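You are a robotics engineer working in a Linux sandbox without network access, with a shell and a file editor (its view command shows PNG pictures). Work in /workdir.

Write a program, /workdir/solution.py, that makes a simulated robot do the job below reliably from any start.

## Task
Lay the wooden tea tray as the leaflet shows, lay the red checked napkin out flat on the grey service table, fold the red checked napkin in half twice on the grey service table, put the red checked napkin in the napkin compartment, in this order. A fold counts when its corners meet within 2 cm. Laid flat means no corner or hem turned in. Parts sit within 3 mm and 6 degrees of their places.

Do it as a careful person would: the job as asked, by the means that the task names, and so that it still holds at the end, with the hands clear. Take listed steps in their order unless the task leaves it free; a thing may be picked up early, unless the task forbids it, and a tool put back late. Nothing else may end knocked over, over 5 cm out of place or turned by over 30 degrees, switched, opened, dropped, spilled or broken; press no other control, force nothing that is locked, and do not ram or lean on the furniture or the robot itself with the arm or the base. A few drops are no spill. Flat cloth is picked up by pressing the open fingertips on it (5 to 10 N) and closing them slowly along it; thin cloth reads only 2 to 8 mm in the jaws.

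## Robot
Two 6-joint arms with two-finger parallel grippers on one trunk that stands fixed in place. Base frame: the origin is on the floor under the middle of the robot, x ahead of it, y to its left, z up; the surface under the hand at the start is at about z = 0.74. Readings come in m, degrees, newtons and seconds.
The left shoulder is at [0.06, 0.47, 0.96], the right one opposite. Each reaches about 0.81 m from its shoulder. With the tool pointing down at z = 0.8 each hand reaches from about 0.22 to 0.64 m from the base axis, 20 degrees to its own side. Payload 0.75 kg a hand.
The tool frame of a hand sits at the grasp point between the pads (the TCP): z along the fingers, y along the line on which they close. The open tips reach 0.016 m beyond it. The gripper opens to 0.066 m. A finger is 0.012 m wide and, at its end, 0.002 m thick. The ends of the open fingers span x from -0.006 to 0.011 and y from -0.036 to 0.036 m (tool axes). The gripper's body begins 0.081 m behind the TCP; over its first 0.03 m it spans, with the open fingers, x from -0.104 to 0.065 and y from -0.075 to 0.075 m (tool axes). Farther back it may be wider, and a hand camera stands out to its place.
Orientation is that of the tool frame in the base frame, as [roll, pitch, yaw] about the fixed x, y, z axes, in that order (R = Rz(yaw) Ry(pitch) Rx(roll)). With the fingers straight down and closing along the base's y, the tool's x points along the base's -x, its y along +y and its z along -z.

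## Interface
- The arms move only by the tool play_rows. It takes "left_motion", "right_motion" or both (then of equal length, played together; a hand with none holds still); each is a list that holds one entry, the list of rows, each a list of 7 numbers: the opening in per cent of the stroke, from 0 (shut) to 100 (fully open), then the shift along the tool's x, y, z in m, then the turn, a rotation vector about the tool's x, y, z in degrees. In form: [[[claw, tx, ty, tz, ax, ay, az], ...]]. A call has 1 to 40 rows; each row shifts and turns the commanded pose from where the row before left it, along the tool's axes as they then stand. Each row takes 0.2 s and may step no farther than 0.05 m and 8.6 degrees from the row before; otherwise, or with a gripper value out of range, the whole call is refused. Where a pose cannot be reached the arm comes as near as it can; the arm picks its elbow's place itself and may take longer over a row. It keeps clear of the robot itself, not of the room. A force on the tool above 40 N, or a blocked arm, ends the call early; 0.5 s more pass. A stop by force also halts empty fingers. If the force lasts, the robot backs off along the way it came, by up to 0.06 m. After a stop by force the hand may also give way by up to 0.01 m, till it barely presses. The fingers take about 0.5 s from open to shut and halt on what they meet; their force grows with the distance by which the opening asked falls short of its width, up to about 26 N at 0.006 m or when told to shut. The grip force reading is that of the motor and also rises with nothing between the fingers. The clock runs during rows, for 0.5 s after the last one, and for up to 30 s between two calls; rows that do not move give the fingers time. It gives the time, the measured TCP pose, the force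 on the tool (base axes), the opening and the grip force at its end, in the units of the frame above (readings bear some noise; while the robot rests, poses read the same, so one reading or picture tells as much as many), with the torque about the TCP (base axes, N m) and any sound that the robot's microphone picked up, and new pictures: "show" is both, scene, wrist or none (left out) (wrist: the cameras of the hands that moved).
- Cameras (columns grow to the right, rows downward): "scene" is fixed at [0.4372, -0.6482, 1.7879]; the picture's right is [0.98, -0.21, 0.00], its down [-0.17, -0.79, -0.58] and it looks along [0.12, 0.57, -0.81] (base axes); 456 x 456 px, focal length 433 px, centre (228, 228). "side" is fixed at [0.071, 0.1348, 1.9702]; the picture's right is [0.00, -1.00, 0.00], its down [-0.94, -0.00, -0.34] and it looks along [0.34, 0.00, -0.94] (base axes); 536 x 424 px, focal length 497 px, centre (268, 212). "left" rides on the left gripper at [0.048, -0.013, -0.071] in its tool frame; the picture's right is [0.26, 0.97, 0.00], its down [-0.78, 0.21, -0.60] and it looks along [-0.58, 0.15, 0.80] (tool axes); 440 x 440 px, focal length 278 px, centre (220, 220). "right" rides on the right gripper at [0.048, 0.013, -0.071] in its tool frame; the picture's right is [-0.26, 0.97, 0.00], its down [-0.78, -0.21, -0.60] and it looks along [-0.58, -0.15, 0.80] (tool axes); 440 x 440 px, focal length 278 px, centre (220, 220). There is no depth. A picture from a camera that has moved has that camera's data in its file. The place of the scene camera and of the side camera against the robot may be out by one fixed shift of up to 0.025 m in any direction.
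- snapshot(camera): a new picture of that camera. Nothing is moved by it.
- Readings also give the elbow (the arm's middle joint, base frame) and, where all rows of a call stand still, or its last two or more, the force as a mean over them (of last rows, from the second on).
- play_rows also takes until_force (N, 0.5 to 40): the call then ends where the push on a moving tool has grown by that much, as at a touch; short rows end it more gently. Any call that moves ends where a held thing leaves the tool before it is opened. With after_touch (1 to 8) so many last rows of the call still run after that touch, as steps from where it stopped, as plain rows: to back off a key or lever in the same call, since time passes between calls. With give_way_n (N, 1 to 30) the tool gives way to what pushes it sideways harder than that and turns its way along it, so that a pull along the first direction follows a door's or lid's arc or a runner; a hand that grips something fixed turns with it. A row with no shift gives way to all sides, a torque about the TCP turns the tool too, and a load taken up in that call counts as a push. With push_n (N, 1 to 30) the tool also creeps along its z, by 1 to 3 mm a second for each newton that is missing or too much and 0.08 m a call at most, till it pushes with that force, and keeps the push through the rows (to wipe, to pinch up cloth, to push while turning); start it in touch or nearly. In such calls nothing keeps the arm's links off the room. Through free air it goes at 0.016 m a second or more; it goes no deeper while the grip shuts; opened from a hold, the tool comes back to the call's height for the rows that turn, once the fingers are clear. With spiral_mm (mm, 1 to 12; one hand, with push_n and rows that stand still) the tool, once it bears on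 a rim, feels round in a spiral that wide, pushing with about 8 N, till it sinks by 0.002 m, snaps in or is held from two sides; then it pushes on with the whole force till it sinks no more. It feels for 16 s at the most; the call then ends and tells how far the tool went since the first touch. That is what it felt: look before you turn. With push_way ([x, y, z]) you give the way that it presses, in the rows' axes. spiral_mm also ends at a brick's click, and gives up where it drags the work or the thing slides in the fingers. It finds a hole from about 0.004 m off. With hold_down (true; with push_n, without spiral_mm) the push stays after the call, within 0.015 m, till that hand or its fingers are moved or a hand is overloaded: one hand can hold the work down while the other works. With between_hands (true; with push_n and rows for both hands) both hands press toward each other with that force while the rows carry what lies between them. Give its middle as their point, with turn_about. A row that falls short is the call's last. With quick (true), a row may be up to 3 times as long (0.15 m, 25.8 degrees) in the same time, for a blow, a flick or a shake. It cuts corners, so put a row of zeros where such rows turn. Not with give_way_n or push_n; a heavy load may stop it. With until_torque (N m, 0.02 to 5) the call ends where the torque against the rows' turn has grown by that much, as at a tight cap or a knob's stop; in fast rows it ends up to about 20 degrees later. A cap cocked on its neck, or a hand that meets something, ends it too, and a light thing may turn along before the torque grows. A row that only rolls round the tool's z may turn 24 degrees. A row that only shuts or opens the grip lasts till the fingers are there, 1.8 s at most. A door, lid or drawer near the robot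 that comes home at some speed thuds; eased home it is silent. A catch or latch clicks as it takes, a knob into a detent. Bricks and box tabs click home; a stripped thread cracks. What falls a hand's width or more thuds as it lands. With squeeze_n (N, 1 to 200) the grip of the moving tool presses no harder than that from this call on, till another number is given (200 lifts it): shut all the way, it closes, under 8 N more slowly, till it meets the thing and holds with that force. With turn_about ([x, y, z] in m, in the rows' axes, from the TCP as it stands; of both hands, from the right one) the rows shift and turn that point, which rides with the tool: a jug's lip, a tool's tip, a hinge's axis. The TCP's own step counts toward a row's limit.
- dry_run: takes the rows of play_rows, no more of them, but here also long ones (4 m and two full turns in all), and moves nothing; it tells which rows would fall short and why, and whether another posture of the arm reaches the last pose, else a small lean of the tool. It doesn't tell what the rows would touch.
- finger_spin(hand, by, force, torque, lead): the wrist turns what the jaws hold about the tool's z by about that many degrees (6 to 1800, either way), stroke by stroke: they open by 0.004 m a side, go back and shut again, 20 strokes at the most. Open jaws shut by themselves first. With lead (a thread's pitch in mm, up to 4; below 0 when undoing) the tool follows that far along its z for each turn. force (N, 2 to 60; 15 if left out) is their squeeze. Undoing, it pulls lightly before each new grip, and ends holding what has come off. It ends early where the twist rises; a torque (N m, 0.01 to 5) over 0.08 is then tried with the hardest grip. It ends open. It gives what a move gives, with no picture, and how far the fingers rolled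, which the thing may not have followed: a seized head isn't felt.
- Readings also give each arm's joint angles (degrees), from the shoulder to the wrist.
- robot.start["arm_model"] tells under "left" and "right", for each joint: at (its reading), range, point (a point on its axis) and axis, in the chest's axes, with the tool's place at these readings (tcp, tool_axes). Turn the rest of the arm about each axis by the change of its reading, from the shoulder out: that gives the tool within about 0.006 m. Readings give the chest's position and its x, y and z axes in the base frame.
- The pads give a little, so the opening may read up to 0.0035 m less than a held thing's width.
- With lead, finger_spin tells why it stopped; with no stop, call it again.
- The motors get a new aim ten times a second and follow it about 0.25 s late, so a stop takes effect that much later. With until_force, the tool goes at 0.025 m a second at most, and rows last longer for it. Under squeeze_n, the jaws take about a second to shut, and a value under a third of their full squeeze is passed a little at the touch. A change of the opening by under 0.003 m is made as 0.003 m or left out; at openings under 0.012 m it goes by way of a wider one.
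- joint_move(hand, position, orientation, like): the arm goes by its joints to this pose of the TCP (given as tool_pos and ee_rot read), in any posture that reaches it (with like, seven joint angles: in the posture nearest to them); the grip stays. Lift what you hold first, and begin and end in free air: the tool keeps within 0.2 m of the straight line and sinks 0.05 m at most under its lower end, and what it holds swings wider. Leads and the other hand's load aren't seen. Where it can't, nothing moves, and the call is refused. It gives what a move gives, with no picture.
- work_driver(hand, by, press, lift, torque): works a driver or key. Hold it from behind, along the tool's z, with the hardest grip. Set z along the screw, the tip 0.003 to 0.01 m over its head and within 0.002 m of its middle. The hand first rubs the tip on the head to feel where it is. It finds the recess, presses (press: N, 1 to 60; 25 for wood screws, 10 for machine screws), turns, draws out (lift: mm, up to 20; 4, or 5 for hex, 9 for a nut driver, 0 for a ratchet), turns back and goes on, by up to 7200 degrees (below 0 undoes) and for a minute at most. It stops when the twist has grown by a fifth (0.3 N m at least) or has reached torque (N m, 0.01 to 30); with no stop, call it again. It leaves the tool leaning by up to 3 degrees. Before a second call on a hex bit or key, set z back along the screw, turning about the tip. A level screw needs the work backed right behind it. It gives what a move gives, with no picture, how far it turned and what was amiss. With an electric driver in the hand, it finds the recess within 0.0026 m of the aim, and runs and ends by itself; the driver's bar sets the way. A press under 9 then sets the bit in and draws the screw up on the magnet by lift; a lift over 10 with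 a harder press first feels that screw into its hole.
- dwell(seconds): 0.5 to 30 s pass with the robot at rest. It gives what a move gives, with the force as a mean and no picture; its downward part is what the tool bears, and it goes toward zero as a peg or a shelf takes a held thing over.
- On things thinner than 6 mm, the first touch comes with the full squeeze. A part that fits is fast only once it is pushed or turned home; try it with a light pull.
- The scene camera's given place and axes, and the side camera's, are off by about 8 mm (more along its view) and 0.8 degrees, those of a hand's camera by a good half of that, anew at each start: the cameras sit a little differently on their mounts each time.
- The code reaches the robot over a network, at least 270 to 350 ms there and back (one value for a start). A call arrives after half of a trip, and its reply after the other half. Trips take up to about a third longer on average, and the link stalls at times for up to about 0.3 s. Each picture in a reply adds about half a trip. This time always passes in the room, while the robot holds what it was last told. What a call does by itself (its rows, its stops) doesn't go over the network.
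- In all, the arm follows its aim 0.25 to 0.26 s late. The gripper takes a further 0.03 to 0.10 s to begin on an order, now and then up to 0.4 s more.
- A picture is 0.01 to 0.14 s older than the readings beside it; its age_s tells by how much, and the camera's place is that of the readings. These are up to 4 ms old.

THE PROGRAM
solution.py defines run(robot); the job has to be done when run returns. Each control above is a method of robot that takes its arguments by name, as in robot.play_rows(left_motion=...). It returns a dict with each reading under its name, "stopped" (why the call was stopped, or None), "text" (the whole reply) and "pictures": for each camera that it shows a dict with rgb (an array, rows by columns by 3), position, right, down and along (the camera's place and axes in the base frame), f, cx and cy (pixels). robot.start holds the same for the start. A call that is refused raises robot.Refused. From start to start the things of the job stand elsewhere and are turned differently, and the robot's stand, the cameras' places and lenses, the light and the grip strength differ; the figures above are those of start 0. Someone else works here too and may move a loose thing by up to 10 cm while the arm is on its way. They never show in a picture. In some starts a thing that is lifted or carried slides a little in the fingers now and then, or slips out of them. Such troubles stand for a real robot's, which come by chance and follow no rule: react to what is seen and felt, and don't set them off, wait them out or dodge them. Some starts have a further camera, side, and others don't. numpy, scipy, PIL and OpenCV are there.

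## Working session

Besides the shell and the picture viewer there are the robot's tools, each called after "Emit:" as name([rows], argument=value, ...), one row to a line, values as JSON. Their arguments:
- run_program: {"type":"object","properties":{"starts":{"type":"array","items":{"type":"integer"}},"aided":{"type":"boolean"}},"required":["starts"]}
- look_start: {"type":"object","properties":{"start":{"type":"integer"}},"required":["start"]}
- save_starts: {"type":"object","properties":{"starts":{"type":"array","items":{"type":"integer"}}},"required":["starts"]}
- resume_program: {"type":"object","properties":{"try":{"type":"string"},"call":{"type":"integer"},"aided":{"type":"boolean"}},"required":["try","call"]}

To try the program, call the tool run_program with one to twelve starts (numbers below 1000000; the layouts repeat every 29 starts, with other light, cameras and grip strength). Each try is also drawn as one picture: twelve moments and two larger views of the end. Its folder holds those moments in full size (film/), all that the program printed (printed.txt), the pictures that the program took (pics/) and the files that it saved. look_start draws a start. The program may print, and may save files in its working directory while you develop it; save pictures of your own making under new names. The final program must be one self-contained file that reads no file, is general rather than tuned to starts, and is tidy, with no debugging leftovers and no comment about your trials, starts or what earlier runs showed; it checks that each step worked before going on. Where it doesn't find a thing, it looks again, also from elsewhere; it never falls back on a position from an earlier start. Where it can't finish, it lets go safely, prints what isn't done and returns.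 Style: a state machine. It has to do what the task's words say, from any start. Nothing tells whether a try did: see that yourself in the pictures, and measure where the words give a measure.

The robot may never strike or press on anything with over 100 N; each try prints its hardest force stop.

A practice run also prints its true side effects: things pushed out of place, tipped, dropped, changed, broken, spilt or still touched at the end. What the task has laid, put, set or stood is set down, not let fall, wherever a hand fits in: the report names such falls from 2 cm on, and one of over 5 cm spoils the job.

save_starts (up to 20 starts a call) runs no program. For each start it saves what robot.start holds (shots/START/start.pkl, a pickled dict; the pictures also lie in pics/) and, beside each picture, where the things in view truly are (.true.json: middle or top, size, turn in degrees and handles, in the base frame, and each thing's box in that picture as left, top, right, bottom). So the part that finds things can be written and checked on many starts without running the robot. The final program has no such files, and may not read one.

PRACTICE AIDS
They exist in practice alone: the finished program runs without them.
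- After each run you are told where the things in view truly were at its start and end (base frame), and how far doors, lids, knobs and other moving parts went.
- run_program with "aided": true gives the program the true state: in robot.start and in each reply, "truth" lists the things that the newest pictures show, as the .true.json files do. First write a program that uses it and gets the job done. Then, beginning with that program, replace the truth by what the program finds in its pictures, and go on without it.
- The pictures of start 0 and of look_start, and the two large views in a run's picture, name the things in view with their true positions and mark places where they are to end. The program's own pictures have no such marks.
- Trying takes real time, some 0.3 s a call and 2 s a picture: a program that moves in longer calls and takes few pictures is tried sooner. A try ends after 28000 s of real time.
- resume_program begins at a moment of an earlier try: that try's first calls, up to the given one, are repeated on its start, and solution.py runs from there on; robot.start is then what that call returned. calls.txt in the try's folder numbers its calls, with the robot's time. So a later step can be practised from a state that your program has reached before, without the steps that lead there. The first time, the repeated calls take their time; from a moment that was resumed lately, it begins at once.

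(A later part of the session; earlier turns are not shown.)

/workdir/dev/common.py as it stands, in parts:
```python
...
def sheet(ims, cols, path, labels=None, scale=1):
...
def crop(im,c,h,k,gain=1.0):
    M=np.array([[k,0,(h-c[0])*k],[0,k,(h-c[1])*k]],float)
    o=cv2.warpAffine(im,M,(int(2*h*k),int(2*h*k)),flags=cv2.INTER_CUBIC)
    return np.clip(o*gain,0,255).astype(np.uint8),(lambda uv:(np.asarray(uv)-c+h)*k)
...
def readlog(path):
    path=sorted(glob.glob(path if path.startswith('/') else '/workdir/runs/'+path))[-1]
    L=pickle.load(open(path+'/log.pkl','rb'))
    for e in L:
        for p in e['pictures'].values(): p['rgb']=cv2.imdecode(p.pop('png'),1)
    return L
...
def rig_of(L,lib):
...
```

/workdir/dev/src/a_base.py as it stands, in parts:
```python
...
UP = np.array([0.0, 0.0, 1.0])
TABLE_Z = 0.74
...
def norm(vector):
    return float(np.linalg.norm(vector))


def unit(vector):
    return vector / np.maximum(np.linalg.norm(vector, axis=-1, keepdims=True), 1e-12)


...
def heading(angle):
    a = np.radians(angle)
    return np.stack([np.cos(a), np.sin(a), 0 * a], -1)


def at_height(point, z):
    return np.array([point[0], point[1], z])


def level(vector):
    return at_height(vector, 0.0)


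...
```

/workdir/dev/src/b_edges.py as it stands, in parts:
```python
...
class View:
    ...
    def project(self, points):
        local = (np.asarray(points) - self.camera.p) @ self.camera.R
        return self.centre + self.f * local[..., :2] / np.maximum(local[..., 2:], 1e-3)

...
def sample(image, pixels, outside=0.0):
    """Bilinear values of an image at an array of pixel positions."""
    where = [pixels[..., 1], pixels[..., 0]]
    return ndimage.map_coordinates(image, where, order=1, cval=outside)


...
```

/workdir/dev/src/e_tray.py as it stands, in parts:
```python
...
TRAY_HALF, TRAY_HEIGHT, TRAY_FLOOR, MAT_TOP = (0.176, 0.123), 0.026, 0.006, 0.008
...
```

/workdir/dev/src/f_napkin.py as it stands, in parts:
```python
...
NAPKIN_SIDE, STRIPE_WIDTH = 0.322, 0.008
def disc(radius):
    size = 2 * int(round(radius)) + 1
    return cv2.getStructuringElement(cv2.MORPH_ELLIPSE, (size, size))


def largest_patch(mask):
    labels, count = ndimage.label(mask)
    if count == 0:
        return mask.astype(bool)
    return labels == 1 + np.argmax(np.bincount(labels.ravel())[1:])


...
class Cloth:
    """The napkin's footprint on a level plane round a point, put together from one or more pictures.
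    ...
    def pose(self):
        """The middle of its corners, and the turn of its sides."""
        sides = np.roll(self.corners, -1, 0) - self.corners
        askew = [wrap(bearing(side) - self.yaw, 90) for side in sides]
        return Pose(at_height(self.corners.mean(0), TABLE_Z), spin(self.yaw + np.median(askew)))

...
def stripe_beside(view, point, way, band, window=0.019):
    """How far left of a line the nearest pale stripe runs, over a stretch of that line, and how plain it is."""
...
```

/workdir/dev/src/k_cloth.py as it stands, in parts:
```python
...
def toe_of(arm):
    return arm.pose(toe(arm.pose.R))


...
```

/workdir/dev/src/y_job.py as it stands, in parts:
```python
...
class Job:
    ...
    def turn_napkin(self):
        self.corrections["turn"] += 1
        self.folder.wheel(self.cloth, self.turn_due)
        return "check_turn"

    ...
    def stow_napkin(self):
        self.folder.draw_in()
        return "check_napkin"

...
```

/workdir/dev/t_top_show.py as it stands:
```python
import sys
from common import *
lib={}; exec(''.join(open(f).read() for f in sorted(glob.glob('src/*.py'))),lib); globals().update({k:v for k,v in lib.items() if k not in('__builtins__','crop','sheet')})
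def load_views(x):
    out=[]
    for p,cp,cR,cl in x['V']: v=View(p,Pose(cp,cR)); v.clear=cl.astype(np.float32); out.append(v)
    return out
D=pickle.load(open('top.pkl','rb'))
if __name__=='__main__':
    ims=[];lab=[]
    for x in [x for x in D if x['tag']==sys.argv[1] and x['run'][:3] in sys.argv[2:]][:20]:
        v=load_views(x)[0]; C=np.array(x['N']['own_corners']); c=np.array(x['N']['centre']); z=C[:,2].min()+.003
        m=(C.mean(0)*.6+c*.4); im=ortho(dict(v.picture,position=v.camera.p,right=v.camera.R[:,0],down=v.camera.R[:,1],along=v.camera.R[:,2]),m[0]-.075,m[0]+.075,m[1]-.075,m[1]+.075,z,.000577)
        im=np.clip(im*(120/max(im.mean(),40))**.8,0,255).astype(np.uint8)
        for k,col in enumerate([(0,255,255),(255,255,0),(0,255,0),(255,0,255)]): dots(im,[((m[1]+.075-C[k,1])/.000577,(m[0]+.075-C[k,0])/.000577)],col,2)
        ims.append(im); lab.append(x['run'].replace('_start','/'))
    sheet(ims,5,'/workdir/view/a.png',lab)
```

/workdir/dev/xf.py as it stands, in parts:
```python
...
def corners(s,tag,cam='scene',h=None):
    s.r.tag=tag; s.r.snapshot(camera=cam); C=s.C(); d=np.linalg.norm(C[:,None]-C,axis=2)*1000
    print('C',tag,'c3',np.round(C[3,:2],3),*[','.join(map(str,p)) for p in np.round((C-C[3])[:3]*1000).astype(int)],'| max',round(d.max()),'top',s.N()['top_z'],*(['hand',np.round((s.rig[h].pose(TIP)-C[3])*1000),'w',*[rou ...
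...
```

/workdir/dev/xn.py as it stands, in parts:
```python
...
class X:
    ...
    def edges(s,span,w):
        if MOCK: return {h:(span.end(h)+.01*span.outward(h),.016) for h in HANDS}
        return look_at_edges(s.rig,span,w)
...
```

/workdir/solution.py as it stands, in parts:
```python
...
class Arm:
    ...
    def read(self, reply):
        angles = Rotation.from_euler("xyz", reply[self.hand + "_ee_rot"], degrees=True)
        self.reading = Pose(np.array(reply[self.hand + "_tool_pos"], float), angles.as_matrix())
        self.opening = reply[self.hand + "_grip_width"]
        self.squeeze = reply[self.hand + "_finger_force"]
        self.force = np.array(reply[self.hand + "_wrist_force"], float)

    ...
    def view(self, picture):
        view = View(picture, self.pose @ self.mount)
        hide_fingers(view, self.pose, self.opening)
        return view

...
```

Emit:
run_program(starts=[203,207,210,212,217,218,221,224,230,213,204,206], aided=true)

```text
start 203: the program ran to its end; ended at 219 s after 89 calls; force stops 0; side effects: none; picture: runs/046_start203/film.png
truly, at the start (base frame, m): small steel teapot middle [0.478, 0.561, 0.78], turned -167.0 degrees; tea infuser middle [0.414, 0.401, 0.764], turned 21.0 degrees; teapot lid middle [0.389, 0.273, 0.755], turned -89.0 degrees; clay cup middle [0.594, 0.275, 0.771], turned 3.0 degrees; red checked napkin middle [0.438, 0.042, 0.74], its own corners [[0.287, 0.223, 0.741], [0.26, -0.099, 0.741], [0.582, -0.131, 0.741], [0.608, 0.191, 0.741]], 100% lying open; grey service table top [0.57, 0.09, 0.74], turned -90.0 degrees; napkin compartment top [0.369, -0.255, 0.746], turned -90.0 degrees; wooden tea tray middle [0.438, -0.255, 0.753], turned -90.0 degrees
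truly, at the end (base frame, m): small steel teapot middle [0.478, 0.561, 0.78], turned -167.0 degrees; tea infuser middle [0.414, 0.401, 0.764], turned 21.0 degrees; teapot lid middle [0.389, 0.273, 0.755], turned -89.0 degrees; clay cup middle [0.594, 0.275, 0.771], turned 3.0 degrees; red checked napkin middle [0.36, 0.065, 0.743], its own corners [[0.262, 0.204, 0.741], [0.276, -0.07, 0.742], [0.277, -0.074, 0.741], [0.285, 0.215, 0.741]], 49% lying open; grey service table top [0.57, 0.09, 0.74], turned -90.0 degrees; napkin compartment top [0.369, -0.255, 0.746], turned -90.0 degrees; wooden tea tray middle [0.438, -0.255, 0.753], turned -90.0 degrees
Not done: fold the napkin twice; put the napkin in its compartment | real 525

start 207: the program ran to its end; ended at 240 s after 100 calls; force stops 0; side effects: none; picture: runs/046_start207/film.png
truly, at the start (base frame, m): small steel teapot middle [0.674, 0.226, 0.78], turned 164.0 degrees; tea infuser middle [0.432, 0.202, 0.764], turned 110.0 degrees; teapot lid middle [0.312, 0.279, 0.755], turned -58.0 degrees; clay cup middle [0.292, 0.39, 0.771], turned -156.0 degrees; red checked napkin middle [0.374, 0.016, 0.74], its own corners [[0.199, 0.174, 0.741], [0.218, -0.148, 0.741], [0.541, -0.136, 0.741], [0.522, 0.187, 0.741]], 100% lying open; grey service table top [0.52, 0.04, 0.74], turned -90.0 degrees; napkin compartment top [0.319, -0.305, 0.746], turned -90.0 degrees; wooden tea tray middle [0.388, -0.305, 0.753], turned -90.0 degrees; tea tray leaflet middle [0.714, -0.095, 0.873], turned -101.0 degrees
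truly, at the end (base frame, m): small steel teapot middle [0.674, 0.226, 0.78], turned 164.0 degrees; tea infuser middle [0.514, 0.201, 0.764], turned 104.0 degrees; teapot lid middle [0.312, 0.279, 0.755], turned -58.0 degrees; clay cup middle [0.292, 0.39, 0.771], turned -156.0 degrees; red checked napkin middle [0.366, 0.064, 0.743], its own corners [[0.277, 0.211, 0.741], [0.276, -0.067, 0.741], [0.286, -0.086, 0.741], [0.301, 0.224, 0.741]], 51% lying open; grey service table top [0.52, 0.04, 0.74], turned -90.0 degrees; napkin compartment top [0.319, -0.305, 0.746], turned -90.0 degrees; wooden tea tray middle [0.388, -0.305, 0.753], turned -90.0 degrees; tea tray leaflet middle [0.714, -0.095, 0.873], turned -101.0 degrees
Not done: fold the napkin twice; put the napkin in its compartment | real 535

start 210: the program ran to its end; ended at 247 s after 108 calls; force stops 0; side effects: none; picture: runs/046_start210/film.png
truly, at the start (base frame, m): small steel teapot middle [0.444, 0.266, 0.78], turned -73.0 degrees; tea infuser middle [0.314, 0.29, 0.764], turned 110.0 degrees; teapot lid middle [0.454, 0.403, 0.755], turned -89.0 degrees; clay cup middle [0.693, 0.258, 0.771], turned 122.0 degrees; red checked napkin middle [0.438, 0.034, 0.74], its own corners [[0.239, 0.162, 0.741], [0.31, -0.154, 0.741], [0.626, -0.089, 0.741], [0.555, 0.226, 0.741]], 100% lying open; grey service table top [0.52, 0.04, 0.74], turned -90.0 degrees; napkin compartment top [0.319, -0.305, 0.746], turned -90.0 degrees; wooden tea tray middle [0.388, -0.305, 0.753], turned -90.0 degrees; tea tray leaflet middle [0.751, -0.067, 0.873], turned -90.0 degrees
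truly, at the end (base frame, m): small steel teapot middle [0.458, 0.265, 0.78], turned -49.0 degrees; tea infuser middle [0.314, 0.29, 0.764], turned 110.0 degrees; teapot lid middle [0.454, 0.403, 0.755], turned -89.0 degrees; clay cup middle [0.693, 0.258, 0.771], turned 122.0 degrees; red checked napkin middle [0.352, 0.067, 0.743], its own corners [[0.254, 0.204, 0.741], [0.266, -0.067, 0.741], [0.277, -0.087, 0.741], [0.28, 0.22, 0.741]], 50% lying open; grey service table top [0.52, 0.04, 0.74], turned -90.0 degrees; napkin compartment top [0.319, -0.305, 0.746], turned -90.0 degrees; wooden tea tray middle [0.388, -0.305, 0.753], turned -90.0 degrees
Not done: fold the napkin twice; put the napkin in its compartment | real 568

start 212: the program ran to its end; ended at 243 s after 100 calls; force stops 0; side effects: none; picture: runs/046_start212/film.png
truly, at the start (base frame, m): small steel teapot middle [0.533, 0.534, 0.78], turned -125.0 degrees; tea infuser middle [0.425, 0.307, 0.764], turned 35.0 degrees; teapot lid middle [0.285, 0.337, 0.755], turned 0.0 degrees; clay cup middle [0.36, 0.516, 0.771], turned 153.0 degrees; red checked napkin middle [0.439, 0.065, 0.74], its own corners [[0.236, 0.186, 0.741], [0.317, -0.126, 0.741], [0.631, -0.052, 0.741], [0.55, 0.261, 0.741]], 100% lying open; grey service table top [0.57, 0.09, 0.74], turned -90.0 degrees; napkin compartment top [0.369, -0.255, 0.746], turned -90.0 degrees; wooden tea tray middle [0.438, -0.255, 0.753], turned -90.0 degrees
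truly, at the end (base frame, m): small steel teapot middle [0.533, 0.534, 0.78], turned -125.0 degrees; tea infuser middle [0.425, 0.307, 0.764], turned 35.0 degrees; teapot lid middle [0.285, 0.337, 0.755], turned 0.0 degrees; clay cup middle [0.36, 0.516, 0.771], turned 153.0 degrees; red checked napkin middle [0.355, 0.058, 0.743], its own corners [[0.249, 0.19, 0.741], [0.282, -0.08, 0.742], [0.281, -0.085, 0.741], [0.261, 0.193, 0.741]], 48% lying open; grey service table top [0.57, 0.09, 0.74], turned -90.0 degrees; napkin compartment top [0.369, -0.255, 0.746], turned -90.0 degrees; wooden tea tray middle [0.438, -0.255, 0.753], turned -90.0 degrees
Not done: fold the napkin twice; put the napkin in its compartment | real 573

start 217: the program ran to its end; ended at 221 s after 98 calls; force stops 0; side effects: none; picture: runs/046_start217/film.png
truly, at the start (base frame, m): small steel teapot middle [0.459, 0.448, 0.78], turned -82.0 degrees; tea infuser middle [0.294, 0.391, 0.764], turned 102.0 degrees; teapot lid middle [0.433, 0.311, 0.755], turned 35.0 degrees; clay cup middle [0.323, 0.486, 0.771], turned -23.0 degrees; red checked napkin middle [0.386, 0.087, 0.74], its own corners [[0.193, 0.219, 0.729], [0.252, -0.097, 0.741], [0.57, -0.041, 0.741], [0.509, 0.276, 0.741]], 100% lying open; grey service table top [0.57, 0.09, 0.74], turned -90.0 degrees; napkin compartment top [0.369, -0.255, 0.746], turned -90.0 degrees; wooden tea tray middle [0.438, -0.255, 0.753], turned -90.0 degrees; tea tray leaflet middle [0.756, -0.062, 0.873], turned -95.0 degrees
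truly, at the end (base frame, m): small steel teapot middle [0.459, 0.448, 0.78], turned -82.0 degrees; tea infuser middle [0.294, 0.391, 0.764], turned 102.0 degrees; teapot lid middle [0.433, 0.311, 0.755], turned 35.0 degrees; clay cup middle [0.323, 0.486, 0.771], turned -23.0 degrees; red checked napkin middle [0.369, 0.058, 0.743], its own corners [[0.267, 0.197, 0.741], [0.29, -0.087, 0.741], [0.297, -0.096, 0.741], [0.297, 0.213, 0.741]], 51% lying open; grey service table top [0.57, 0.09, 0.74], turned -90.0 degrees; napkin compartment top [0.369, -0.255, 0.746], turned -90.0 degrees; wooden tea tray middle [0.438, -0.255, 0.753], turned -90.0 degrees
Not done: fold the napkin twice; put the napkin in its compartment | real 531

start 218: the program ran to its end; ended at 236 s after 106 calls; force stops 0; side effects: none; picture: runs/046_start218/film.png
truly, at the start (base frame, m): small steel teapot middle [0.591, 0.38, 0.78], turned -140.0 degrees; tea infuser middle [0.345, 0.328, 0.764], turned -103.0 degrees; teapot lid middle [0.457, 0.404, 0.755], turned -177.0 degrees; clay cup middle [0.439, 0.546, 0.771], turned 44.0 degrees; red checked napkin middle [0.467, 0.069, 0.74], its own corners [[0.267, 0.196, 0.741], [0.339, -0.119, 0.741], [0.655, -0.053, 0.746], [0.583, 0.262, 0.741]], 100% lying open; grey service table top [0.57, 0.09, 0.74], turned -90.0 degrees; napkin compartment top [0.369, -0.255, 0.746], turned -90.0 degrees; wooden tea tray middle [0.438, -0.255, 0.753], turned -90.0 degrees
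truly, at the end (base frame, m): small steel teapot middle [0.591, 0.38, 0.78], turned -140.0 degrees; tea infuser middle [0.345, 0.328, 0.764], turned -103.0 degrees; teapot lid middle [0.457, 0.404, 0.755], turned -177.0 degrees; clay cup middle [0.439, 0.546, 0.771], turned 44.0 degrees; red checked napkin middle [0.362, 0.06, 0.743], its own corners [[0.286, 0.216, 0.741], [0.266, -0.06, 0.742], [0.268, -0.076, 0.741], [0.297, 0.213, 0.741]], 50% lying open; grey service table top [0.57, 0.09, 0.74], turned -90.0 degrees; napkin compartment top [0.369, -0.255, 0.746], turned -90.0 degrees; wooden tea tray middle [0.438, -0.255, 0.753], turned -90.0 degrees
Not done: fold the napkin twice; put the napkin in its compartment | real 566

start 221: the program ran to its end; ended at 270 s after 119 calls; force stops 0; side effects: none; picture: runs/046_start221/film.png
truly, at the start (base frame, m): small steel teapot middle [0.497, 0.481, 0.78], turned 83.0 degrees; tea infuser middle [0.475, 0.278, 0.764], turned 87.0 degrees; teapot lid middle [0.439, 0.614, 0.755], turned -130.0 degrees; clay cup middle [0.295, 0.311, 0.771], turned -60.0 degrees; red checked napkin middle [0.394, 0.062, 0.74], its own corners [[0.315, 0.284, 0.741], [0.189, -0.007, 0.715], [0.465, -0.132, 0.771], [0.604, 0.142, 0.741]], 100% lying open; grey service table top [0.57, 0.09, 0.74], turned -90.0 degrees; napkin compartment top [0.369, -0.255, 0.746], turned -90.0 degrees; wooden tea tray middle [0.438, -0.255, 0.753], turned -90.0 degrees
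truly, at the end (base frame, m): small steel teapot middle [0.497, 0.481, 0.78], turned 83.0 degrees; tea infuser middle [0.475, 0.278, 0.764], turned 87.0 degrees; teapot lid middle [0.439, 0.614, 0.755], turned -130.0 degrees; clay cup middle [0.295, 0.311, 0.771], turned -60.0 degrees; red checked napkin middle [0.363, 0.068, 0.742], its own corners [[0.266, 0.212, 0.741], [0.281, -0.068, 0.741], [0.29, -0.087, 0.741], [0.289, 0.222, 0.741]], 51% lying open; grey service table top [0.57, 0.09, 0.74], turned -90.0 degrees; napkin compartment top [0.369, -0.255, 0.746], turned -90.0 degrees; wooden tea tray middle [0.438, -0.255, 0.753], turned -90.0 degrees
Not done: fold the napkin twice; put the napkin in its compartment | real 577

start 224: the program ran to its end; ended at 238 s after 100 calls; force stops 0; side effects: none; picture: runs/046_start224/film.png
truly, at the start (base frame, m): small steel teapot middle [0.551, 0.509, 0.78], turned -7.0 degrees; tea infuser middle [0.471, 0.34, 0.764], turned 47.0 degrees; teapot lid middle [0.632, 0.29, 0.755], turned 68.0 degrees; clay cup middle [0.289, 0.48, 0.771], turned 123.0 degrees; red checked napkin middle [0.452, 0.127, 0.74], its own corners [[0.279, 0.287, 0.741], [0.294, -0.035, 0.741], [0.617, -0.027, 0.741], [0.602, 0.296, 0.741]], 100% lying open; grey service table top [0.57, 0.09, 0.74], turned -90.0 degrees; napkin compartment top [0.369, -0.255, 0.746], turned -90.0 degrees; wooden tea tray middle [0.438, -0.255, 0.753], turned -90.0 degrees
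truly, at the end (base frame, m): small steel teapot middle [0.551, 0.509, 0.78], turned -7.0 degrees; tea infuser middle [0.471, 0.34, 0.764], turned 47.0 degrees; teapot lid middle [0.632, 0.29, 0.755], turned 68.0 degrees; clay cup middle [0.289, 0.48, 0.771], turned 123.0 degrees; red checked napkin middle [0.362, 0.058, 0.743], its own corners [[0.266, 0.199, 0.741], [0.279, -0.081, 0.742], [0.276, -0.08, 0.741], [0.284, 0.204, 0.741]], 49% lying open; grey service table top [0.57, 0.09, 0.74], turned -90.0 degrees; napkin compartment top [0.369, -0.255, 0.746], turned -90.0 degrees; wooden tea tray middle [0.438, -0.255, 0.753], turned -90.0 degrees
Not done: fold the napkin twice; put the napkin in its compartment | real 552

start 230: the program ran to its end; ended at 241 s after 107 calls; force stops 0; side effects: none; picture: runs/046_start230/film.png
truly, at the start (base frame, m): small steel teapot middle [0.645, 0.434, 0.78], turned -173.0 degrees; tea infuser middle [0.492, 0.446, 0.764], turned -17.0 degrees; teapot lid middle [0.299, 0.42, 0.755], turned -92.0 degrees; clay cup middle [0.571, 0.315, 0.771], turned 63.0 degrees; red checked napkin middle [0.411, 0.093, 0.74], its own corners [[0.216, 0.228, 0.741], [0.276, -0.09, 0.741], [0.595, -0.036, 0.741], [0.535, 0.281, 0.741]], 100% lying open; grey service table top [0.57, 0.09, 0.74], turned -90.0 degrees; napkin compartment top [0.369, -0.255, 0.746], turned -90.0 degrees; wooden tea tray middle [0.438, -0.255, 0.753], turned -90.0 degrees
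truly, at the end (base frame, m): small steel teapot middle [0.645, 0.434, 0.78], turned -173.0 degrees; tea infuser middle [0.492, 0.446, 0.764], turned -17.0 degrees; teapot lid middle [0.299, 0.42, 0.755], turned -92.0 degrees; clay cup middle [0.571, 0.315, 0.771], turned 63.0 degrees; red checked napkin middle [0.358, 0.053, 0.743], its own corners [[0.266, 0.199, 0.741], [0.272, -0.083, 0.742], [0.277, -0.099, 0.741], [0.294, 0.213, 0.741]], 51% lying open; grey service table top [0.57, 0.09, 0.74], turned -90.0 degrees; napkin compartment top [0.369, -0.255, 0.746], turned -90.0 degrees; wooden tea tray middle [0.438, -0.255, 0.753], turned -90.0 degrees
Not done: fold the napkin twice; put the napkin in its compartment | real 523

start 213: the program ran to its end; ended at 254 s after 110 calls; force stops 0; side effects: none; picture: runs/046_start213/film.png
truly, at the start (base frame, m): small steel teapot middle [0.668, 0.233, 0.78], turned 18.0 degrees; tea infuser middle [0.474, 0.214, 0.764], turned -36.0 degrees; teapot lid middle [0.388, 0.38, 0.755], turned 98.0 degrees; clay cup middle [0.506, 0.352, 0.771], turned -106.0 degrees; red checked napkin middle [0.382, -0.008, 0.74], its own corners [[0.198, 0.141, 0.741], [0.233, -0.18, 0.741], [0.555, -0.151, 0.741], [0.52, 0.17, 0.741]], 100% lying open; grey service table top [0.52, 0.04, 0.74], turned -90.0 degrees; napkin compartment top [0.319, -0.305, 0.746], turned -90.0 degrees; wooden tea tray middle [0.388, -0.305, 0.753], turned -90.0 degrees
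truly, at the end (base frame, m): small steel teapot middle [0.668, 0.233, 0.78], turned 18.0 degrees; tea infuser middle [0.516, 0.213, 0.764], turned -41.0 degrees; teapot lid middle [0.388, 0.38, 0.755], turned 98.0 degrees; clay cup middle [0.506, 0.352, 0.771], turned -106.0 degrees; red checked napkin middle [0.357, 0.067, 0.744], its own corners [[0.276, 0.219, 0.741], [0.259, -0.041, 0.741], [0.261, -0.068, 0.741], [0.29, 0.215, 0.741]], 49% lying open; grey service table top [0.52, 0.04, 0.74], turned -90.0 degrees; napkin compartment top [0.319, -0.305, 0.746], turned -90.0 degrees; wooden tea tray middle [0.388, -0.305, 0.753], turned -90.0 degrees; tea tray leaflet middle [0.709, -0.088, 0.873], turned -93.0 degrees
Not done: fold the napkin twice; put the napkin in its compartment | real 589

start 204: the program ran to its end; ended at 204 s after 87 calls; force stops 0; side effects: none; picture: runs/046_start204/film.png
truly, at the start (base frame, m): small steel teapot middle [0.582, 0.383, 0.78], turned -118.0 degrees; tea infuser middle [0.389, 0.274, 0.764], turned -2.0 degrees; teapot lid middle [0.504, 0.215, 0.755], turned 153.0 degrees; clay cup middle [0.332, 0.457, 0.771], turned 33.0 degrees; red checked napkin middle [0.413, 0.005, 0.74], its own corners [[0.242, 0.167, 0.741], [0.253, -0.156, 0.741], [0.576, -0.151, 0.741], [0.564, 0.172, 0.741]], 100% lying open; grey service table top [0.57, 0.04, 0.74], turned -90.0 degrees; napkin compartment top [0.369, -0.305, 0.746], turned -90.0 degrees; wooden tea tray middle [0.438, -0.305, 0.753], turned -90.0 degrees
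truly, at the end (base frame, m): small steel teapot middle [0.582, 0.383, 0.78], turned -118.0 degrees; tea infuser middle [0.389, 0.274, 0.764], turned -2.0 degrees; teapot lid middle [0.504, 0.215, 0.755], turned 153.0 degrees; clay cup middle [0.332, 0.457, 0.771], turned 33.0 degrees; red checked napkin middle [0.356, 0.067, 0.743], its own corners [[0.262, 0.211, 0.741], [0.273, -0.073, 0.742], [0.271, -0.074, 0.741], [0.283, 0.219, 0.741]], 49% lying open; grey service table top [0.57, 0.04, 0.74], turned -90.0 degrees; napkin compartment top [0.369, -0.305, 0.746], turned -90.0 degrees; wooden tea tray middle [0.438, -0.305, 0.753], turned -90.0 degrees
Not done: fold the napkin twice; put the napkin in its compartment | real 494

start 206: the program ran to its end; ended at 231 s after 96 calls; force stops 0; side effects: none; picture: runs/046_start206/film.png
truly, at the start (base frame, m): small steel teapot middle [0.762, 0.454, 0.78], turned 132.0 degrees; tea infuser middle [0.436, 0.349, 0.764], turned -46.0 degrees; teapot lid middle [0.539, 0.218, 0.755], turned -156.0 degrees; clay cup middle [0.579, 0.334, 0.771], turned -178.0 degrees; red checked napkin middle [0.46, 0.023, 0.74], its own corners [[0.298, 0.195, 0.741], [0.291, -0.128, 0.741], [0.613, -0.142, 0.741], [0.621, 0.181, 0.741]], 100% lying open; grey service table top [0.62, 0.04, 0.74], turned -90.0 degrees; napkin compartment top [0.419, -0.305, 0.746], turned -90.0 degrees
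truly, at the end (base frame, m): small steel teapot middle [0.762, 0.454, 0.78], turned 132.0 degrees; tea infuser middle [0.436, 0.349, 0.764], turned -46.0 degrees; teapot lid middle [0.539, 0.218, 0.755], turned -156.0 degrees; clay cup middle [0.579, 0.334, 0.771], turned -178.0 degrees; red checked napkin middle [0.372, 0.057, 0.743], its own corners [[0.276, 0.199, 0.741], [0.293, -0.079, 0.742], [0.293, -0.091, 0.741], [0.289, 0.204, 0.741]], 50% lying open; grey service table top [0.62, 0.04, 0.74], turned -90.0 degrees; napkin compartment top [0.419, -0.305, 0.746], turned -90.0 degrees; wooden tea tray middle [0.488, -0.305, 0.753], turned -90.0 degrees
Not done: fold the napkin twice; put the napkin in its compartment | real 521
```

```bash
cd /workdir/runs; for d in 046_start*; do echo -n "${d:9} "; grep RES $d/out.txt | cut -c7- | tr '\n' '|'; echo; done; for v in 0 1 2 3; do echo -n "V$v: "; for t in 0 1 2 3; do grep -h "RES $t V$v" 046_start*/out.txt | sed 's/.*w//' | tr '\n' ' '; echo -n " / "; done; echo; done
```

```text
203 V0 st14 m5.7 al0.4 w47>47|V1 st12 m2.1 al0.3 w43>40|V2 st12 m2.0 al1.8 w18>18|V3 st10 m-0.5 al1.1 w22>22|
204 V2 st11 m3.7 al1.4 w32>32|V3 st14 m1.7 al0.5 w38>38|V0 st12 m4.6 al1.2 w35>32|V1 st8 m3.9 al0.6 w38>38|
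206 V3 st15 m2.0 al0.4 w30>27|V0 st16 m3.6 al0.7 w35>35|V1 st14 m2.4 al0.8 w32>32|V2 st3 m-0.9 al-1.1 w32>30|
207 V1 st14 m1.4 al0.3 w40>37|V2 st15 m0.4 al0.4 w25>25|V3 st14 m2.6 al2.9 w105>105|V0 st16 m6.1 al1.3 w34>31|
210 V2 st14 m3.0 al1.5 w22>22|V3 st16 m-3.4 al-0.9 w38>35|V0 st19 m4.9 al0.6 w30>30|V1 st15 m4.3 al1.6 w24>24|
212 V3 st14 m2.8 al0.1 w30>29|V0 st17 m5.0 al1.1 w34>34|V1 st12 m1.5 al1.3 w38>37|V2 st10 m1.6 al-0.2 w37>37|
213 V1 st14 m2.1 al1.5 w24>24|V2 st16 m3.4 al0.8 w33>33|V3 st11 m2.4 al-0.5 w27>27|V0 st18 m4.5 al1.4 w27>27|
217 V0 st13 m4.8 al0.8 w28>26|V1 st12 m0.9 al0.7 w36>18|V2 st8 m3.8 al1.4 w16>16|V3 st4 m3.7 al2.6 w36>34|
218 V1 st13 m3.5 al2.2 w26>26|V2 st13 m2.1 al2.0 w31>26|V3 st14 m1.6 al0.6 w26>26|V0 st15 m4.5 al2.9 w26>26|
221 V2 st8 m3.5 al0.4 w24>24|V3 st11 m-0.2 al0.9 w31>31|V0 st14 m1.1 al2.0 w41>31|V1 st15 m1.0 al1.5 w31>31|
224 V3 st13 m-0.2 al1.2 w39>35|V0 st15 m2.9 al2.2 w44>35|V1 st15 m0.4 al0.9 w53>48|V2 st14 m-0.9 al0.5 w28>25|
230 V0 st14 m5.6 al1.5 w28>24|V1 st12 m-2.8 al0.6 w105>101|V2 st14 m3.9 al2.5 w32>21|V3 st12 m-0.2 al-1.3 w32>28|
V0: 47>47 28>26 28>24  / 35>35 34>34 44>35  / 35>32 30>30 41>31  / 34>31 27>27 26>26  / 
V1: 40>37 24>24 26>26  / 43>40 36>18 105>101  / 32>32 38>37 53>48  / 38>38 24>24 31>31  / 
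V2: 32>32 22>22 24>24  / 25>25 33>33 31>26  / 18>18 16>16 32>21  / 32>30 37>37 28>25  / 
V3: 30>27 30>29 39>35  / 38>38 38>35 31>31  / 105>105 27>27 26>26  / 22>22 36>34 32>28  / 
```

```bash
cd /workdir/dev; cat > t46.py <<'EOF'
import sys,re
from common import *
lib={}; exec(''.join(open(f).read() for f in sorted(glob.glob('src/*.py'))),lib); globals().update({k:v for k,v in lib.items() if k not in('__builtins__','crop','sheet')})
ims=[];lab=[]
for d in sorted(glob.glob('/workdir/runs/046_start*')):
    L=readlog(d); rig=rig_of(L,lib); res=re.findall(r'RES \d (.*)',open(d+'/out.txt').read())
    for t in range(4):
        es=[e for e in L if e['tag']==f'trial{t}' and 'right' in e['pictures']]; a=rig['right']
        a.read(es[1]); v=a.view(es[1]['pictures']['right']); far=unit(level(-a.pose.R[:,0]))
        off=stripe_beside(v,toe_of(a),far,(.016,.026))[0]+STRIPE_WIDTH/2
        print(d[-3:],t,res[t],'vis miss %.1f'%(-off*1000),'F',np.round(a.force))
        if t<2:
            im=es[2]['pictures']['right']['rgb']; im=np.clip(im*(110/max(im.mean(),40))**.7,0,255).astype(np.uint8)
            ims.append(crop(im,np.array([215,215]),75,1.45)[0]); lab.append(d[-3:]+' '+res[t][:2]+' '+res[t].split()[-1])
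sheet(ims,6,'/workdir/view/a.png',lab)
EOF
python3 t46.py | sort -k3,3
```

```text
203 0 V0 st14 m5.7 al0.4 w47>47 vis miss 1.2 F [-2. -2.  8.]
204 2 V0 st12 m4.6 al1.2 w35>32 vis miss -1.3 F [ 1.  4. 11.]
206 1 V0 st16 m3.6 al0.7 w35>35 vis miss 0.5 F [ 1.  1. 13.]
207 3 V0 st16 m6.1 al1.3 w34>31 vis miss -23.0 F [ 1.  4. 13.]
210 2 V0 st19 m4.9 al0.6 w30>30 vis miss -0.8 F [ 1.  4. 12.]
212 1 V0 st17 m5.0 al1.1 w34>34 vis miss 4.7 F [ 1.  3. 14.]
213 3 V0 st18 m4.5 al1.4 w27>27 vis miss -2.0 F [ 1.  2. 12.]
217 0 V0 st13 m4.8 al0.8 w28>26 vis miss 0.7 F [ 2.  4. 11.]
218 3 V0 st15 m4.5 al2.9 w26>26 vis miss 0.5 F [-0.  2. 13.]
221 2 V0 st14 m1.1 al2.0 w41>31 vis miss -5.5 F [ 0.  4. 12.]
224 1 V0 st15 m2.9 al2.2 w44>35 vis miss -0.5 F [ 1.  3. 12.]
230 0 V0 st14 m5.6 al1.5 w28>24 vis miss 1.5 F [1. 1. 8.]
203 1 V1 st12 m2.1 al0.3 w43>40 vis miss 1.2 F [1. 6. 9.]
204 3 V1 st8 m3.9 al0.6 w38>38 vis miss 1.0 F [1. 5. 9.]
206 2 V1 st14 m2.4 al0.8 w32>32 vis miss 2.0 F [1. 5. 9.]
207 0 V1 st14 m1.4 al0.3 w40>37 vis miss -2.0 F [ 1.  5. 10.]
210 3 V1 st15 m4.3 al1.6 w24>24 vis miss 2.5 F [1. 4. 9.]
212 2 V1 st12 m1.5 al1.3 w38>37 vis miss -0.8 F [1. 2. 7.]
213 0 V1 st14 m2.1 al1.5 w24>24 vis miss -0.5 F [-0.  1.  7.]
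217 1 V1 st12 m0.9 al0.7 w36>18 vis miss 0.5 F [1. 6. 9.]
218 0 V1 st13 m3.5 al2.2 w26>26 vis miss 1.0 F [ 1.  5. 10.]
221 3 V1 st15 m1.0 al1.5 w31>31 vis miss 2.2 F [1. 6. 9.]
224 2 V1 st15 m0.4 al0.9 w53>48 vis miss -1.3 F [1. 4. 9.]
230 1 V1 st12 m-2.8 al0.6 w105>101 vis miss -5.3 F [0. 1. 7.]
203 2 V2 st12 m2.0 al1.8 w18>18 vis miss -0.5 F [3. 7. 8.]
204 0 V2 st11 m3.7 al1.4 w32>32 vis miss -0.0 F [3. 5. 9.]
206 3 V2 st3 m-0.9 al-1.1 w32>30 vis miss 10.5 F [ 2.  5. 10.]
207 1 V2 st15 m0.4 al0.4 w25>25 vis miss -1.5 F [1. 4. 9.]
210 0 V2 st14 m3.0 al1.5 w22>22 vis miss -0.5 F [ 3.  5. 10.]
212 3 V2 st10 m1.6 al-0.2 w37>37 vis miss -0.0 F [ 2.  3. 11.]
213 1 V2 st16 m3.4 al0.8 w33>33 vis miss -4.8 F [ 3.  6. 10.]
217 2 V2 st8 m3.8 al1.4 w16>16 vis miss -0.3 F [3. 7. 8.]
218 1 V2 st13 m2.1 al2.0 w31>26 vis miss 1.2 F [2. 6. 8.]
221 0 V2 st8 m3.5 al0.4 w24>24 vis miss 1.2 F [2. 6. 8.]
224 3 V2 st14 m-0.9 al0.5 w28>25 vis miss -0.3 F [-1. -4.  5.]
230 2 V2 st14 m3.9 al2.5 w32>21 vis miss 2.5 F [1. 6. 8.]
203 3 V3 st10 m-0.5 al1.1 w22>22 vis miss -3.5 F [ 2.  4. 10.]
204 1 V3 st14 m1.7 al0.5 w38>38 vis miss 0.5 F [ 2.  6. 10.]
206 0 V3 st15 m2.0 al0.4 w30>27 vis miss -1.0 F [-0.  1.  8.]
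207 2 V3 st14 m2.6 al2.9 w105>105 vis miss 1.2 F [ 2.  6. 11.]
210 1 V3 st16 m-3.4 al-0.9 w38>35 vis miss -4.8 F [-0. -2.  6.]
212 0 V3 st14 m2.8 al0.1 w30>29 vis miss -0.3 F [ 2.  4. 10.]
213 2 V3 st11 m2.4 al-0.5 w27>27 vis miss -10.5 F [ 2.  4. 11.]
217 3 V3 st4 m3.7 al2.6 w36>34 vis miss -0.0 F [ 1.  4. 10.]
218 2 V3 st14 m1.6 al0.6 w26>26 vis miss -0.5 F [3. 6. 8.]
221 1 V3 st11 m-0.2 al0.9 w31>31 vis miss -1.5 F [0. 2. 7.]
224 0 V3 st13 m-0.2 al1.2 w39>35 vis miss -2.8 F [ 1.  3. 10.]
230 3 V3 st12 m-0.2 al-1.3 w32>28 vis miss 0.7 F [ 2.  4. 10.]
```

View /workdir/view/a.png

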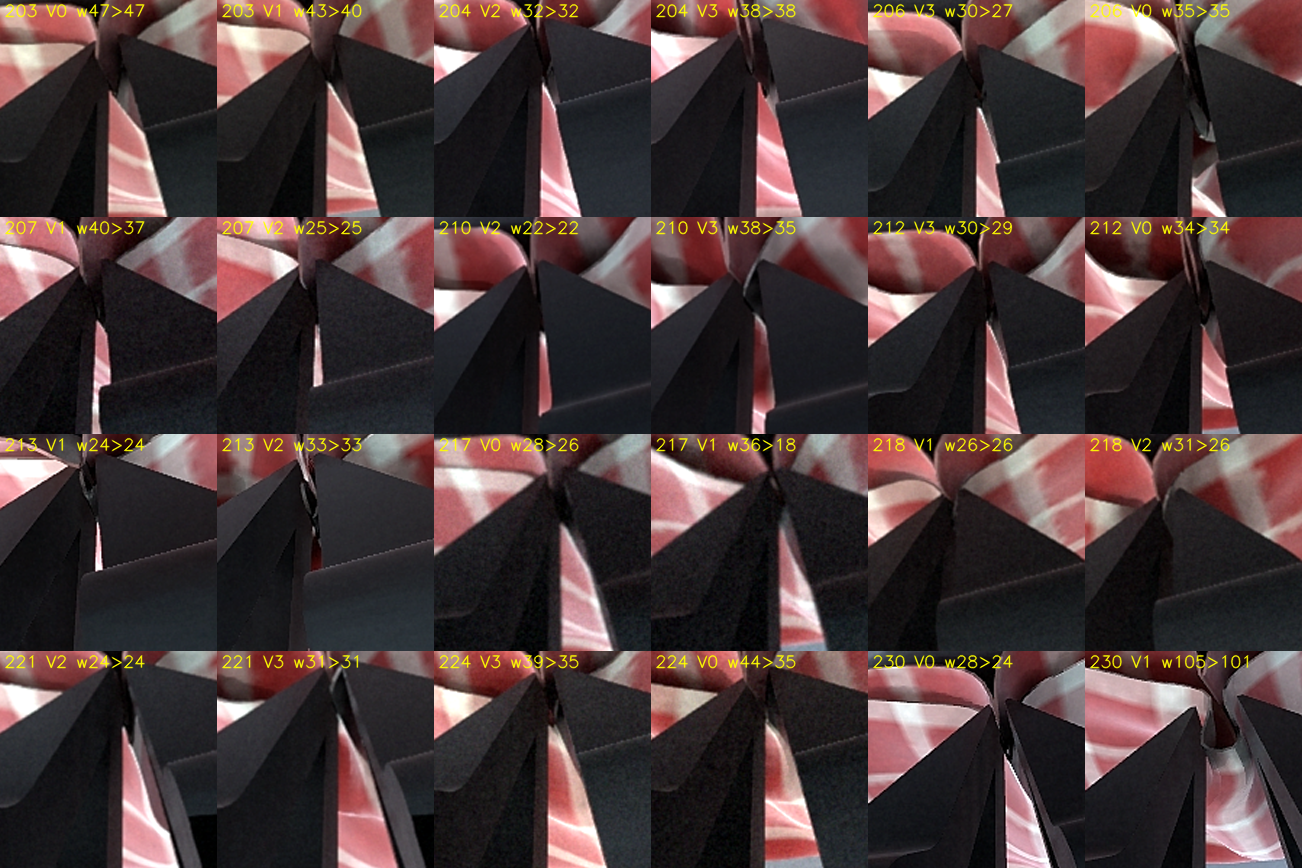

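```bash
cd /workdir/dev; grep -n "class Plan" -A28 src/b_edges.py; grep -n "class View" -A32 src/b_edges.py; cat > t_rec.py <<'EOF'
from t_top_show import *
def top_recess(view, cloth, corner, ways, z):
    """How far the top layer's corner lies back from the layers under it, along both its edges."""
    colour = np.log(cv2.GaussianBlur(view.rgb.astype(np.float32), (0, 0), 0.7) + 4)
    steps = np.arange(-0.025, 0.03, 0.0005)
    points = at_height(corner, z + 0.002) + steps[:, None, None] * ways[0] + steps[:, None] * ways[1]
    patch = np.dstack([sample(colour[..., k], view.project(points)) for k in range(3)])
    r, g, b = np.moveaxis(patch - np.median(patch[:50, 66:86], (0, 1)), 2, 0)
    unlike = np.maximum.reduce([(r - g - 0.0) / 0.3, (b - g) / 0.25, g / 0.22*(np.median(patch[:50,66:86,0]-patch[:50,66:86,2])<.3)])
    mask = largest_patch(cv2.morphologyEx((unlike > 1).astype(np.uint8), cv2.MORPH_OPEN, disc(2)))
    out=[]
    for k,(way,other,inset) in enumerate(zip(ways,ways[::-1],(0.043,0.037))):
        m=mask if k==0 else mask.T
        reach=steps[np.flatnonzero(m[:,20:].any(1))[-1]]
        side=np.cross(UP,-other)@way
        base=corner+(reach-inset-0.011)*way
        off,score=stripe_beside(view,base+(z-TABLE_Z)*UP,-other,(0.016,0.034),0.017,z+.004)
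        out.append((0.011-side*off,score,reach))
    return out,mask,patch
def stripe_beside(view, point, way, band, window=0.019,z=TABLE_Z+.002):
    step, half = 0.00025, 16
    offsets = np.arange(-window - 2 * half * step, window + (2 * half + 0.5) * step, step)
    pixels = view.project(at_height(point, z) + offsets[:, None] * np.cross(UP, way) + np.linspace(*band, 9)[:, None, None] * way)
    colour = np.log(view.rgb.astype(np.float32) + 4)
    pale, clear = sample(colour[..., 1] - colour[..., 0], pixels), sample(view.clear, pixels) > 0.99
    profile = np.where(clear.any(0), (pale * clear).sum(0) / np.maximum(clear.sum(0), 1), np.median(pale))
    score = np.convolve(profile, np.repeat([-1, 1, 1, -1], half) / (2 * half), "valid")
    return offsets[2 * half + np.argmax(score[:-1])], score.max()
if __name__=='__main__':
  for tag in ('check_turn','check_napkin'):
    E=[];bad=[]
    for x in D:
        if x['tag']!=tag: continue
        C=np.array(x['N']['own_corners']); c=np.array(x['N']['centre']); z=TABLE_Z+(TRAY_FLOOR if tag=='check_napkin' else 0)
        if np.linalg.norm(C[:,None]-C,axis=2).max()>.06 or not np.all((C.mean(0)-c)[:2]>0): continue
        V=load_views(x); cl=Cloth(V,c,.2,z+.004); ways=heading(np.array([cl.yaw,cl.yaw+90.]))
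        o,mask,patch=top_recess(V[0],cl,cl.corners[0],ways,z); P=C@ways.T; t=P.max(0)-P[1]
        e=1000*np.r_[o[0][0],o[1][0],t]; E.append(e)
        if np.abs(e[:2]-e[2:]).max()>5.5: print(x['run'],e.round(0),np.round([o[0][1],o[1][1]],2))
    E=np.array(E); d=E[:,:2]-E[:,2:]; print(tag,len(E),'bias',np.median(d,0),'mad',1.48*np.median(np.abs(d-np.median(d,0)),0))
EOF
python3 t_rec.py
```

```text
8:class View:
9-    """A picture with the pose of its camera (x right, y down, z along the view)."""
10-
11-    def __init__(self, picture, camera=None):
12-        axes = np.stack([picture[k] for k in ("right", "down", "along")], 1)
13-        self.camera = camera or Pose(np.array(picture["position"], float), axes)
14-        self.picture, self.rgb = picture, picture["rgb"]
15-        self.f = picture["f"]
16-        self.centre = np.array([picture["cx"], picture["cy"]]) - 0.5
17-        self.clear = np.ones(self.rgb.shape[:2], np.float32)
18-        r, g, b = np.moveaxis(cv2.GaussianBlur(self.rgb.astype(np.float32), (0, 0), 0.7), 2, 0)
19-        total = r + g + b
20-        scale = max(float(np.percentile(total, 70)), 60.0)
21-        self.channels = [total / scale, 3 * (g - r) / scale, 3 * (r - b) / scale]
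22-
23-    def project(self, points):
24-        local = (np.asarray(points) - self.camera.p) @ self.camera.R
25-        return self.centre + self.f * local[..., :2] / np.maximum(local[..., 2:], 1e-3)
26-
27-    def on_plane(self, pixels, z):
28-        flat = (np.asarray(pixels, float) - self.centre) / self.f
29-        rays = np.concatenate([flat, np.ones_like(flat[..., :1])], -1) @ self.camera.R.T
30-        return self.camera.p + rays * (z - self.camera.p[2]) / np.minimum(rays[..., 2:], -1e-3)
31-
32-    def sees(self, points):
33-        return sample(self.clear, self.project(points)) > 0.99
34-
35-
36-def sample(image, pixels, outside=0.0):
37-    """Bilinear values of an image at an array of pixel positions."""
38-    where = [pixels[..., 1], pixels[..., 0]]
39-    return ndimage.map_coordinates(image, where, order=1, cval=outside)
40-
038_start205 [23.  0. 29.  4.] [0.4  0.19]
038_start211 [ 4. -5.  4.  4.] [0.28 0.45]
041_start224 [ 4.  1. 11.  0.] [0.48 0.53]
043_start221 [ 0. 16. 17. 18.] [0.34 0.39]
check_turn 67 bias [-0.     -0.0604] mad [1.8789 1.1556]
035_start179 [28. 17.  0. 19.] [0.48 0.42]
035_start188 [-6. 23. 18. 23.] [0.32 0.39]
038_start205 [24. -6. 28.  9.] [0.38 0.12]
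043_start221 [ 1. 15. 16. 17.] [0.48 0.54]
check_napkin 96 bias [-0.4247 -0.75  ] mad [1.2388 1.1009]
```

```bash
cd /workdir/dev; cat t44.py; python3 t44.py 2>&1 | grep -E "corner6|mid3|crease8" | sort -k2,2 | cut -c1-150
```

```text
import sys,glob,re
from t_all import *
o=[0,3,2,1]
for s in [203,217,230,207,218,213,210,221,204,212,224,206]:
    d=f'/workdir/runs/044_start{s}'; out=open(d+'/out.txt').read(); r=row(d); S=stages(d)
    print(s,['roll35','yaw+12','yaw-12','side'][[203,207,210,212,217,218,221,224,230,213,204,206].index(s)%4],'F1',f(r['f1']),'|',' '.join(re.findall(r'(?:shut w|held w) \S+ \S+',out)[-2:]),re.findall(r'^[a-z_]+: .{20}',out,re.M))
    for k in ('table','tray'):
        if k in r: print('   %8s a'%k,f(r[k][o,0]),' b',f(r[k][o,1]),' M%3.0f'%r[k+'m'])
    if 'tray' in r:
        prev=r['tray']; t='      '; pc=np.array(S['check_napkin']['centre'])
        for z,name in re.findall(r'  z (\S+)\n\s+(\w+) T',out):
            O=offs(S[name]); c=np.array(S[name]['centre']); t+=' | %s z%s da %s db01 %.0f c%.0f'%(name,z.split(',')[0],f((O-prev)[o,0]),(O-prev)[0,1]-(O-prev)[1,1],1000*(c-pc)[0]); prev=O; pc=c
        print(t)
       | corner6 z5 da  -2  -2  -1   5 db01 2 c3 | mid3 z4 da  -0  -0  -0   1 db01 0 c0 | crease14 z13 da   0   0   0  -1 db01 -0 c0 | crease8 z8 da  
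       | corner6 z5 da  -3  -1  -0   5 db01 1 c3 | mid3 z3 da   0  -0   0  -0 db01 -0 c0 | crease14 z15 da   0   0   0  -1 db01 -0 c0 | crease8 z7 da 
       | corner6 z6 da  -0  -0  -0   1 db01 1 c1 | mid3 z4 da   0   0   0   0 db01 0 c0 | crease14 z14 da   0   0   0   0 db01 0 c0 | crease8 z8 da   
       | corner6 z6 da  -2  -2  -2   6 db01 0 c2 | mid3 z4 da   0   0   0   0 db01 0 c0 | crease14 z14 da   0   0   0   0 db01 0 c0 | crease8 z7 da   
       | crease14 z14 da   0   0   0   0 db01 0 c0 | crease8 z10 da   0   0   0   0 db01 0 c0 | corner6 z5 da  -2  -3  -2   6 db01 3 c1 | mid3 z3 da  
       | crease14 z14 da   0   0  -0  -0 db01 -0 c-1 | crease8 z8 da  -3  -3   2   5 db01 2 c3 | corner6 z5 da  -2  -2  -3   7 db01 2 c1 | mid3 z5 da 
       | crease14 z15 da   0   0   0   0 db01 0 c0 | crease8 z8 da  -1  -1   0   1 db01 -1 c1 | corner6 z5 da  -1  -1   1   1 db01 -1 c5 | mid3 z4 da 
       | crease14 z15 da  -0   0   0  -0 db01 -0 c0 | crease8 z8 da  -1  -1  -1   2 db01 -1 c0 | corner6 z6 da  -0  -1  -1   2 db01 1 c4 | mid3 z4 da 
       | crease8 z8 da  -1  -1  -0   2 db01 -2 c0 | corner6 z6 da  -4  -4   0   8 db01 0 c3 | mid3 z4 da   0   0   0   0 db01 0 c0 | crease14 z13 da  
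       | crease8 z8 da  -1  -1  -1   2 db01 -0 c0 | corner6 z5 da  -3  -2  -0   6 db01 3 c2 | mid3 z4 da   0   0   0   0 db01 0 c0 | crease14 z14 da  
       | crease8 z9 da  -2  -2  -2   6 db01 1 c1 | corner6 z8 da  -4  -3  -4  11 db01 5 c2 | mid3 z4 da   0   0   0   0 db01 0 c0 | crease14 z15 da   
```

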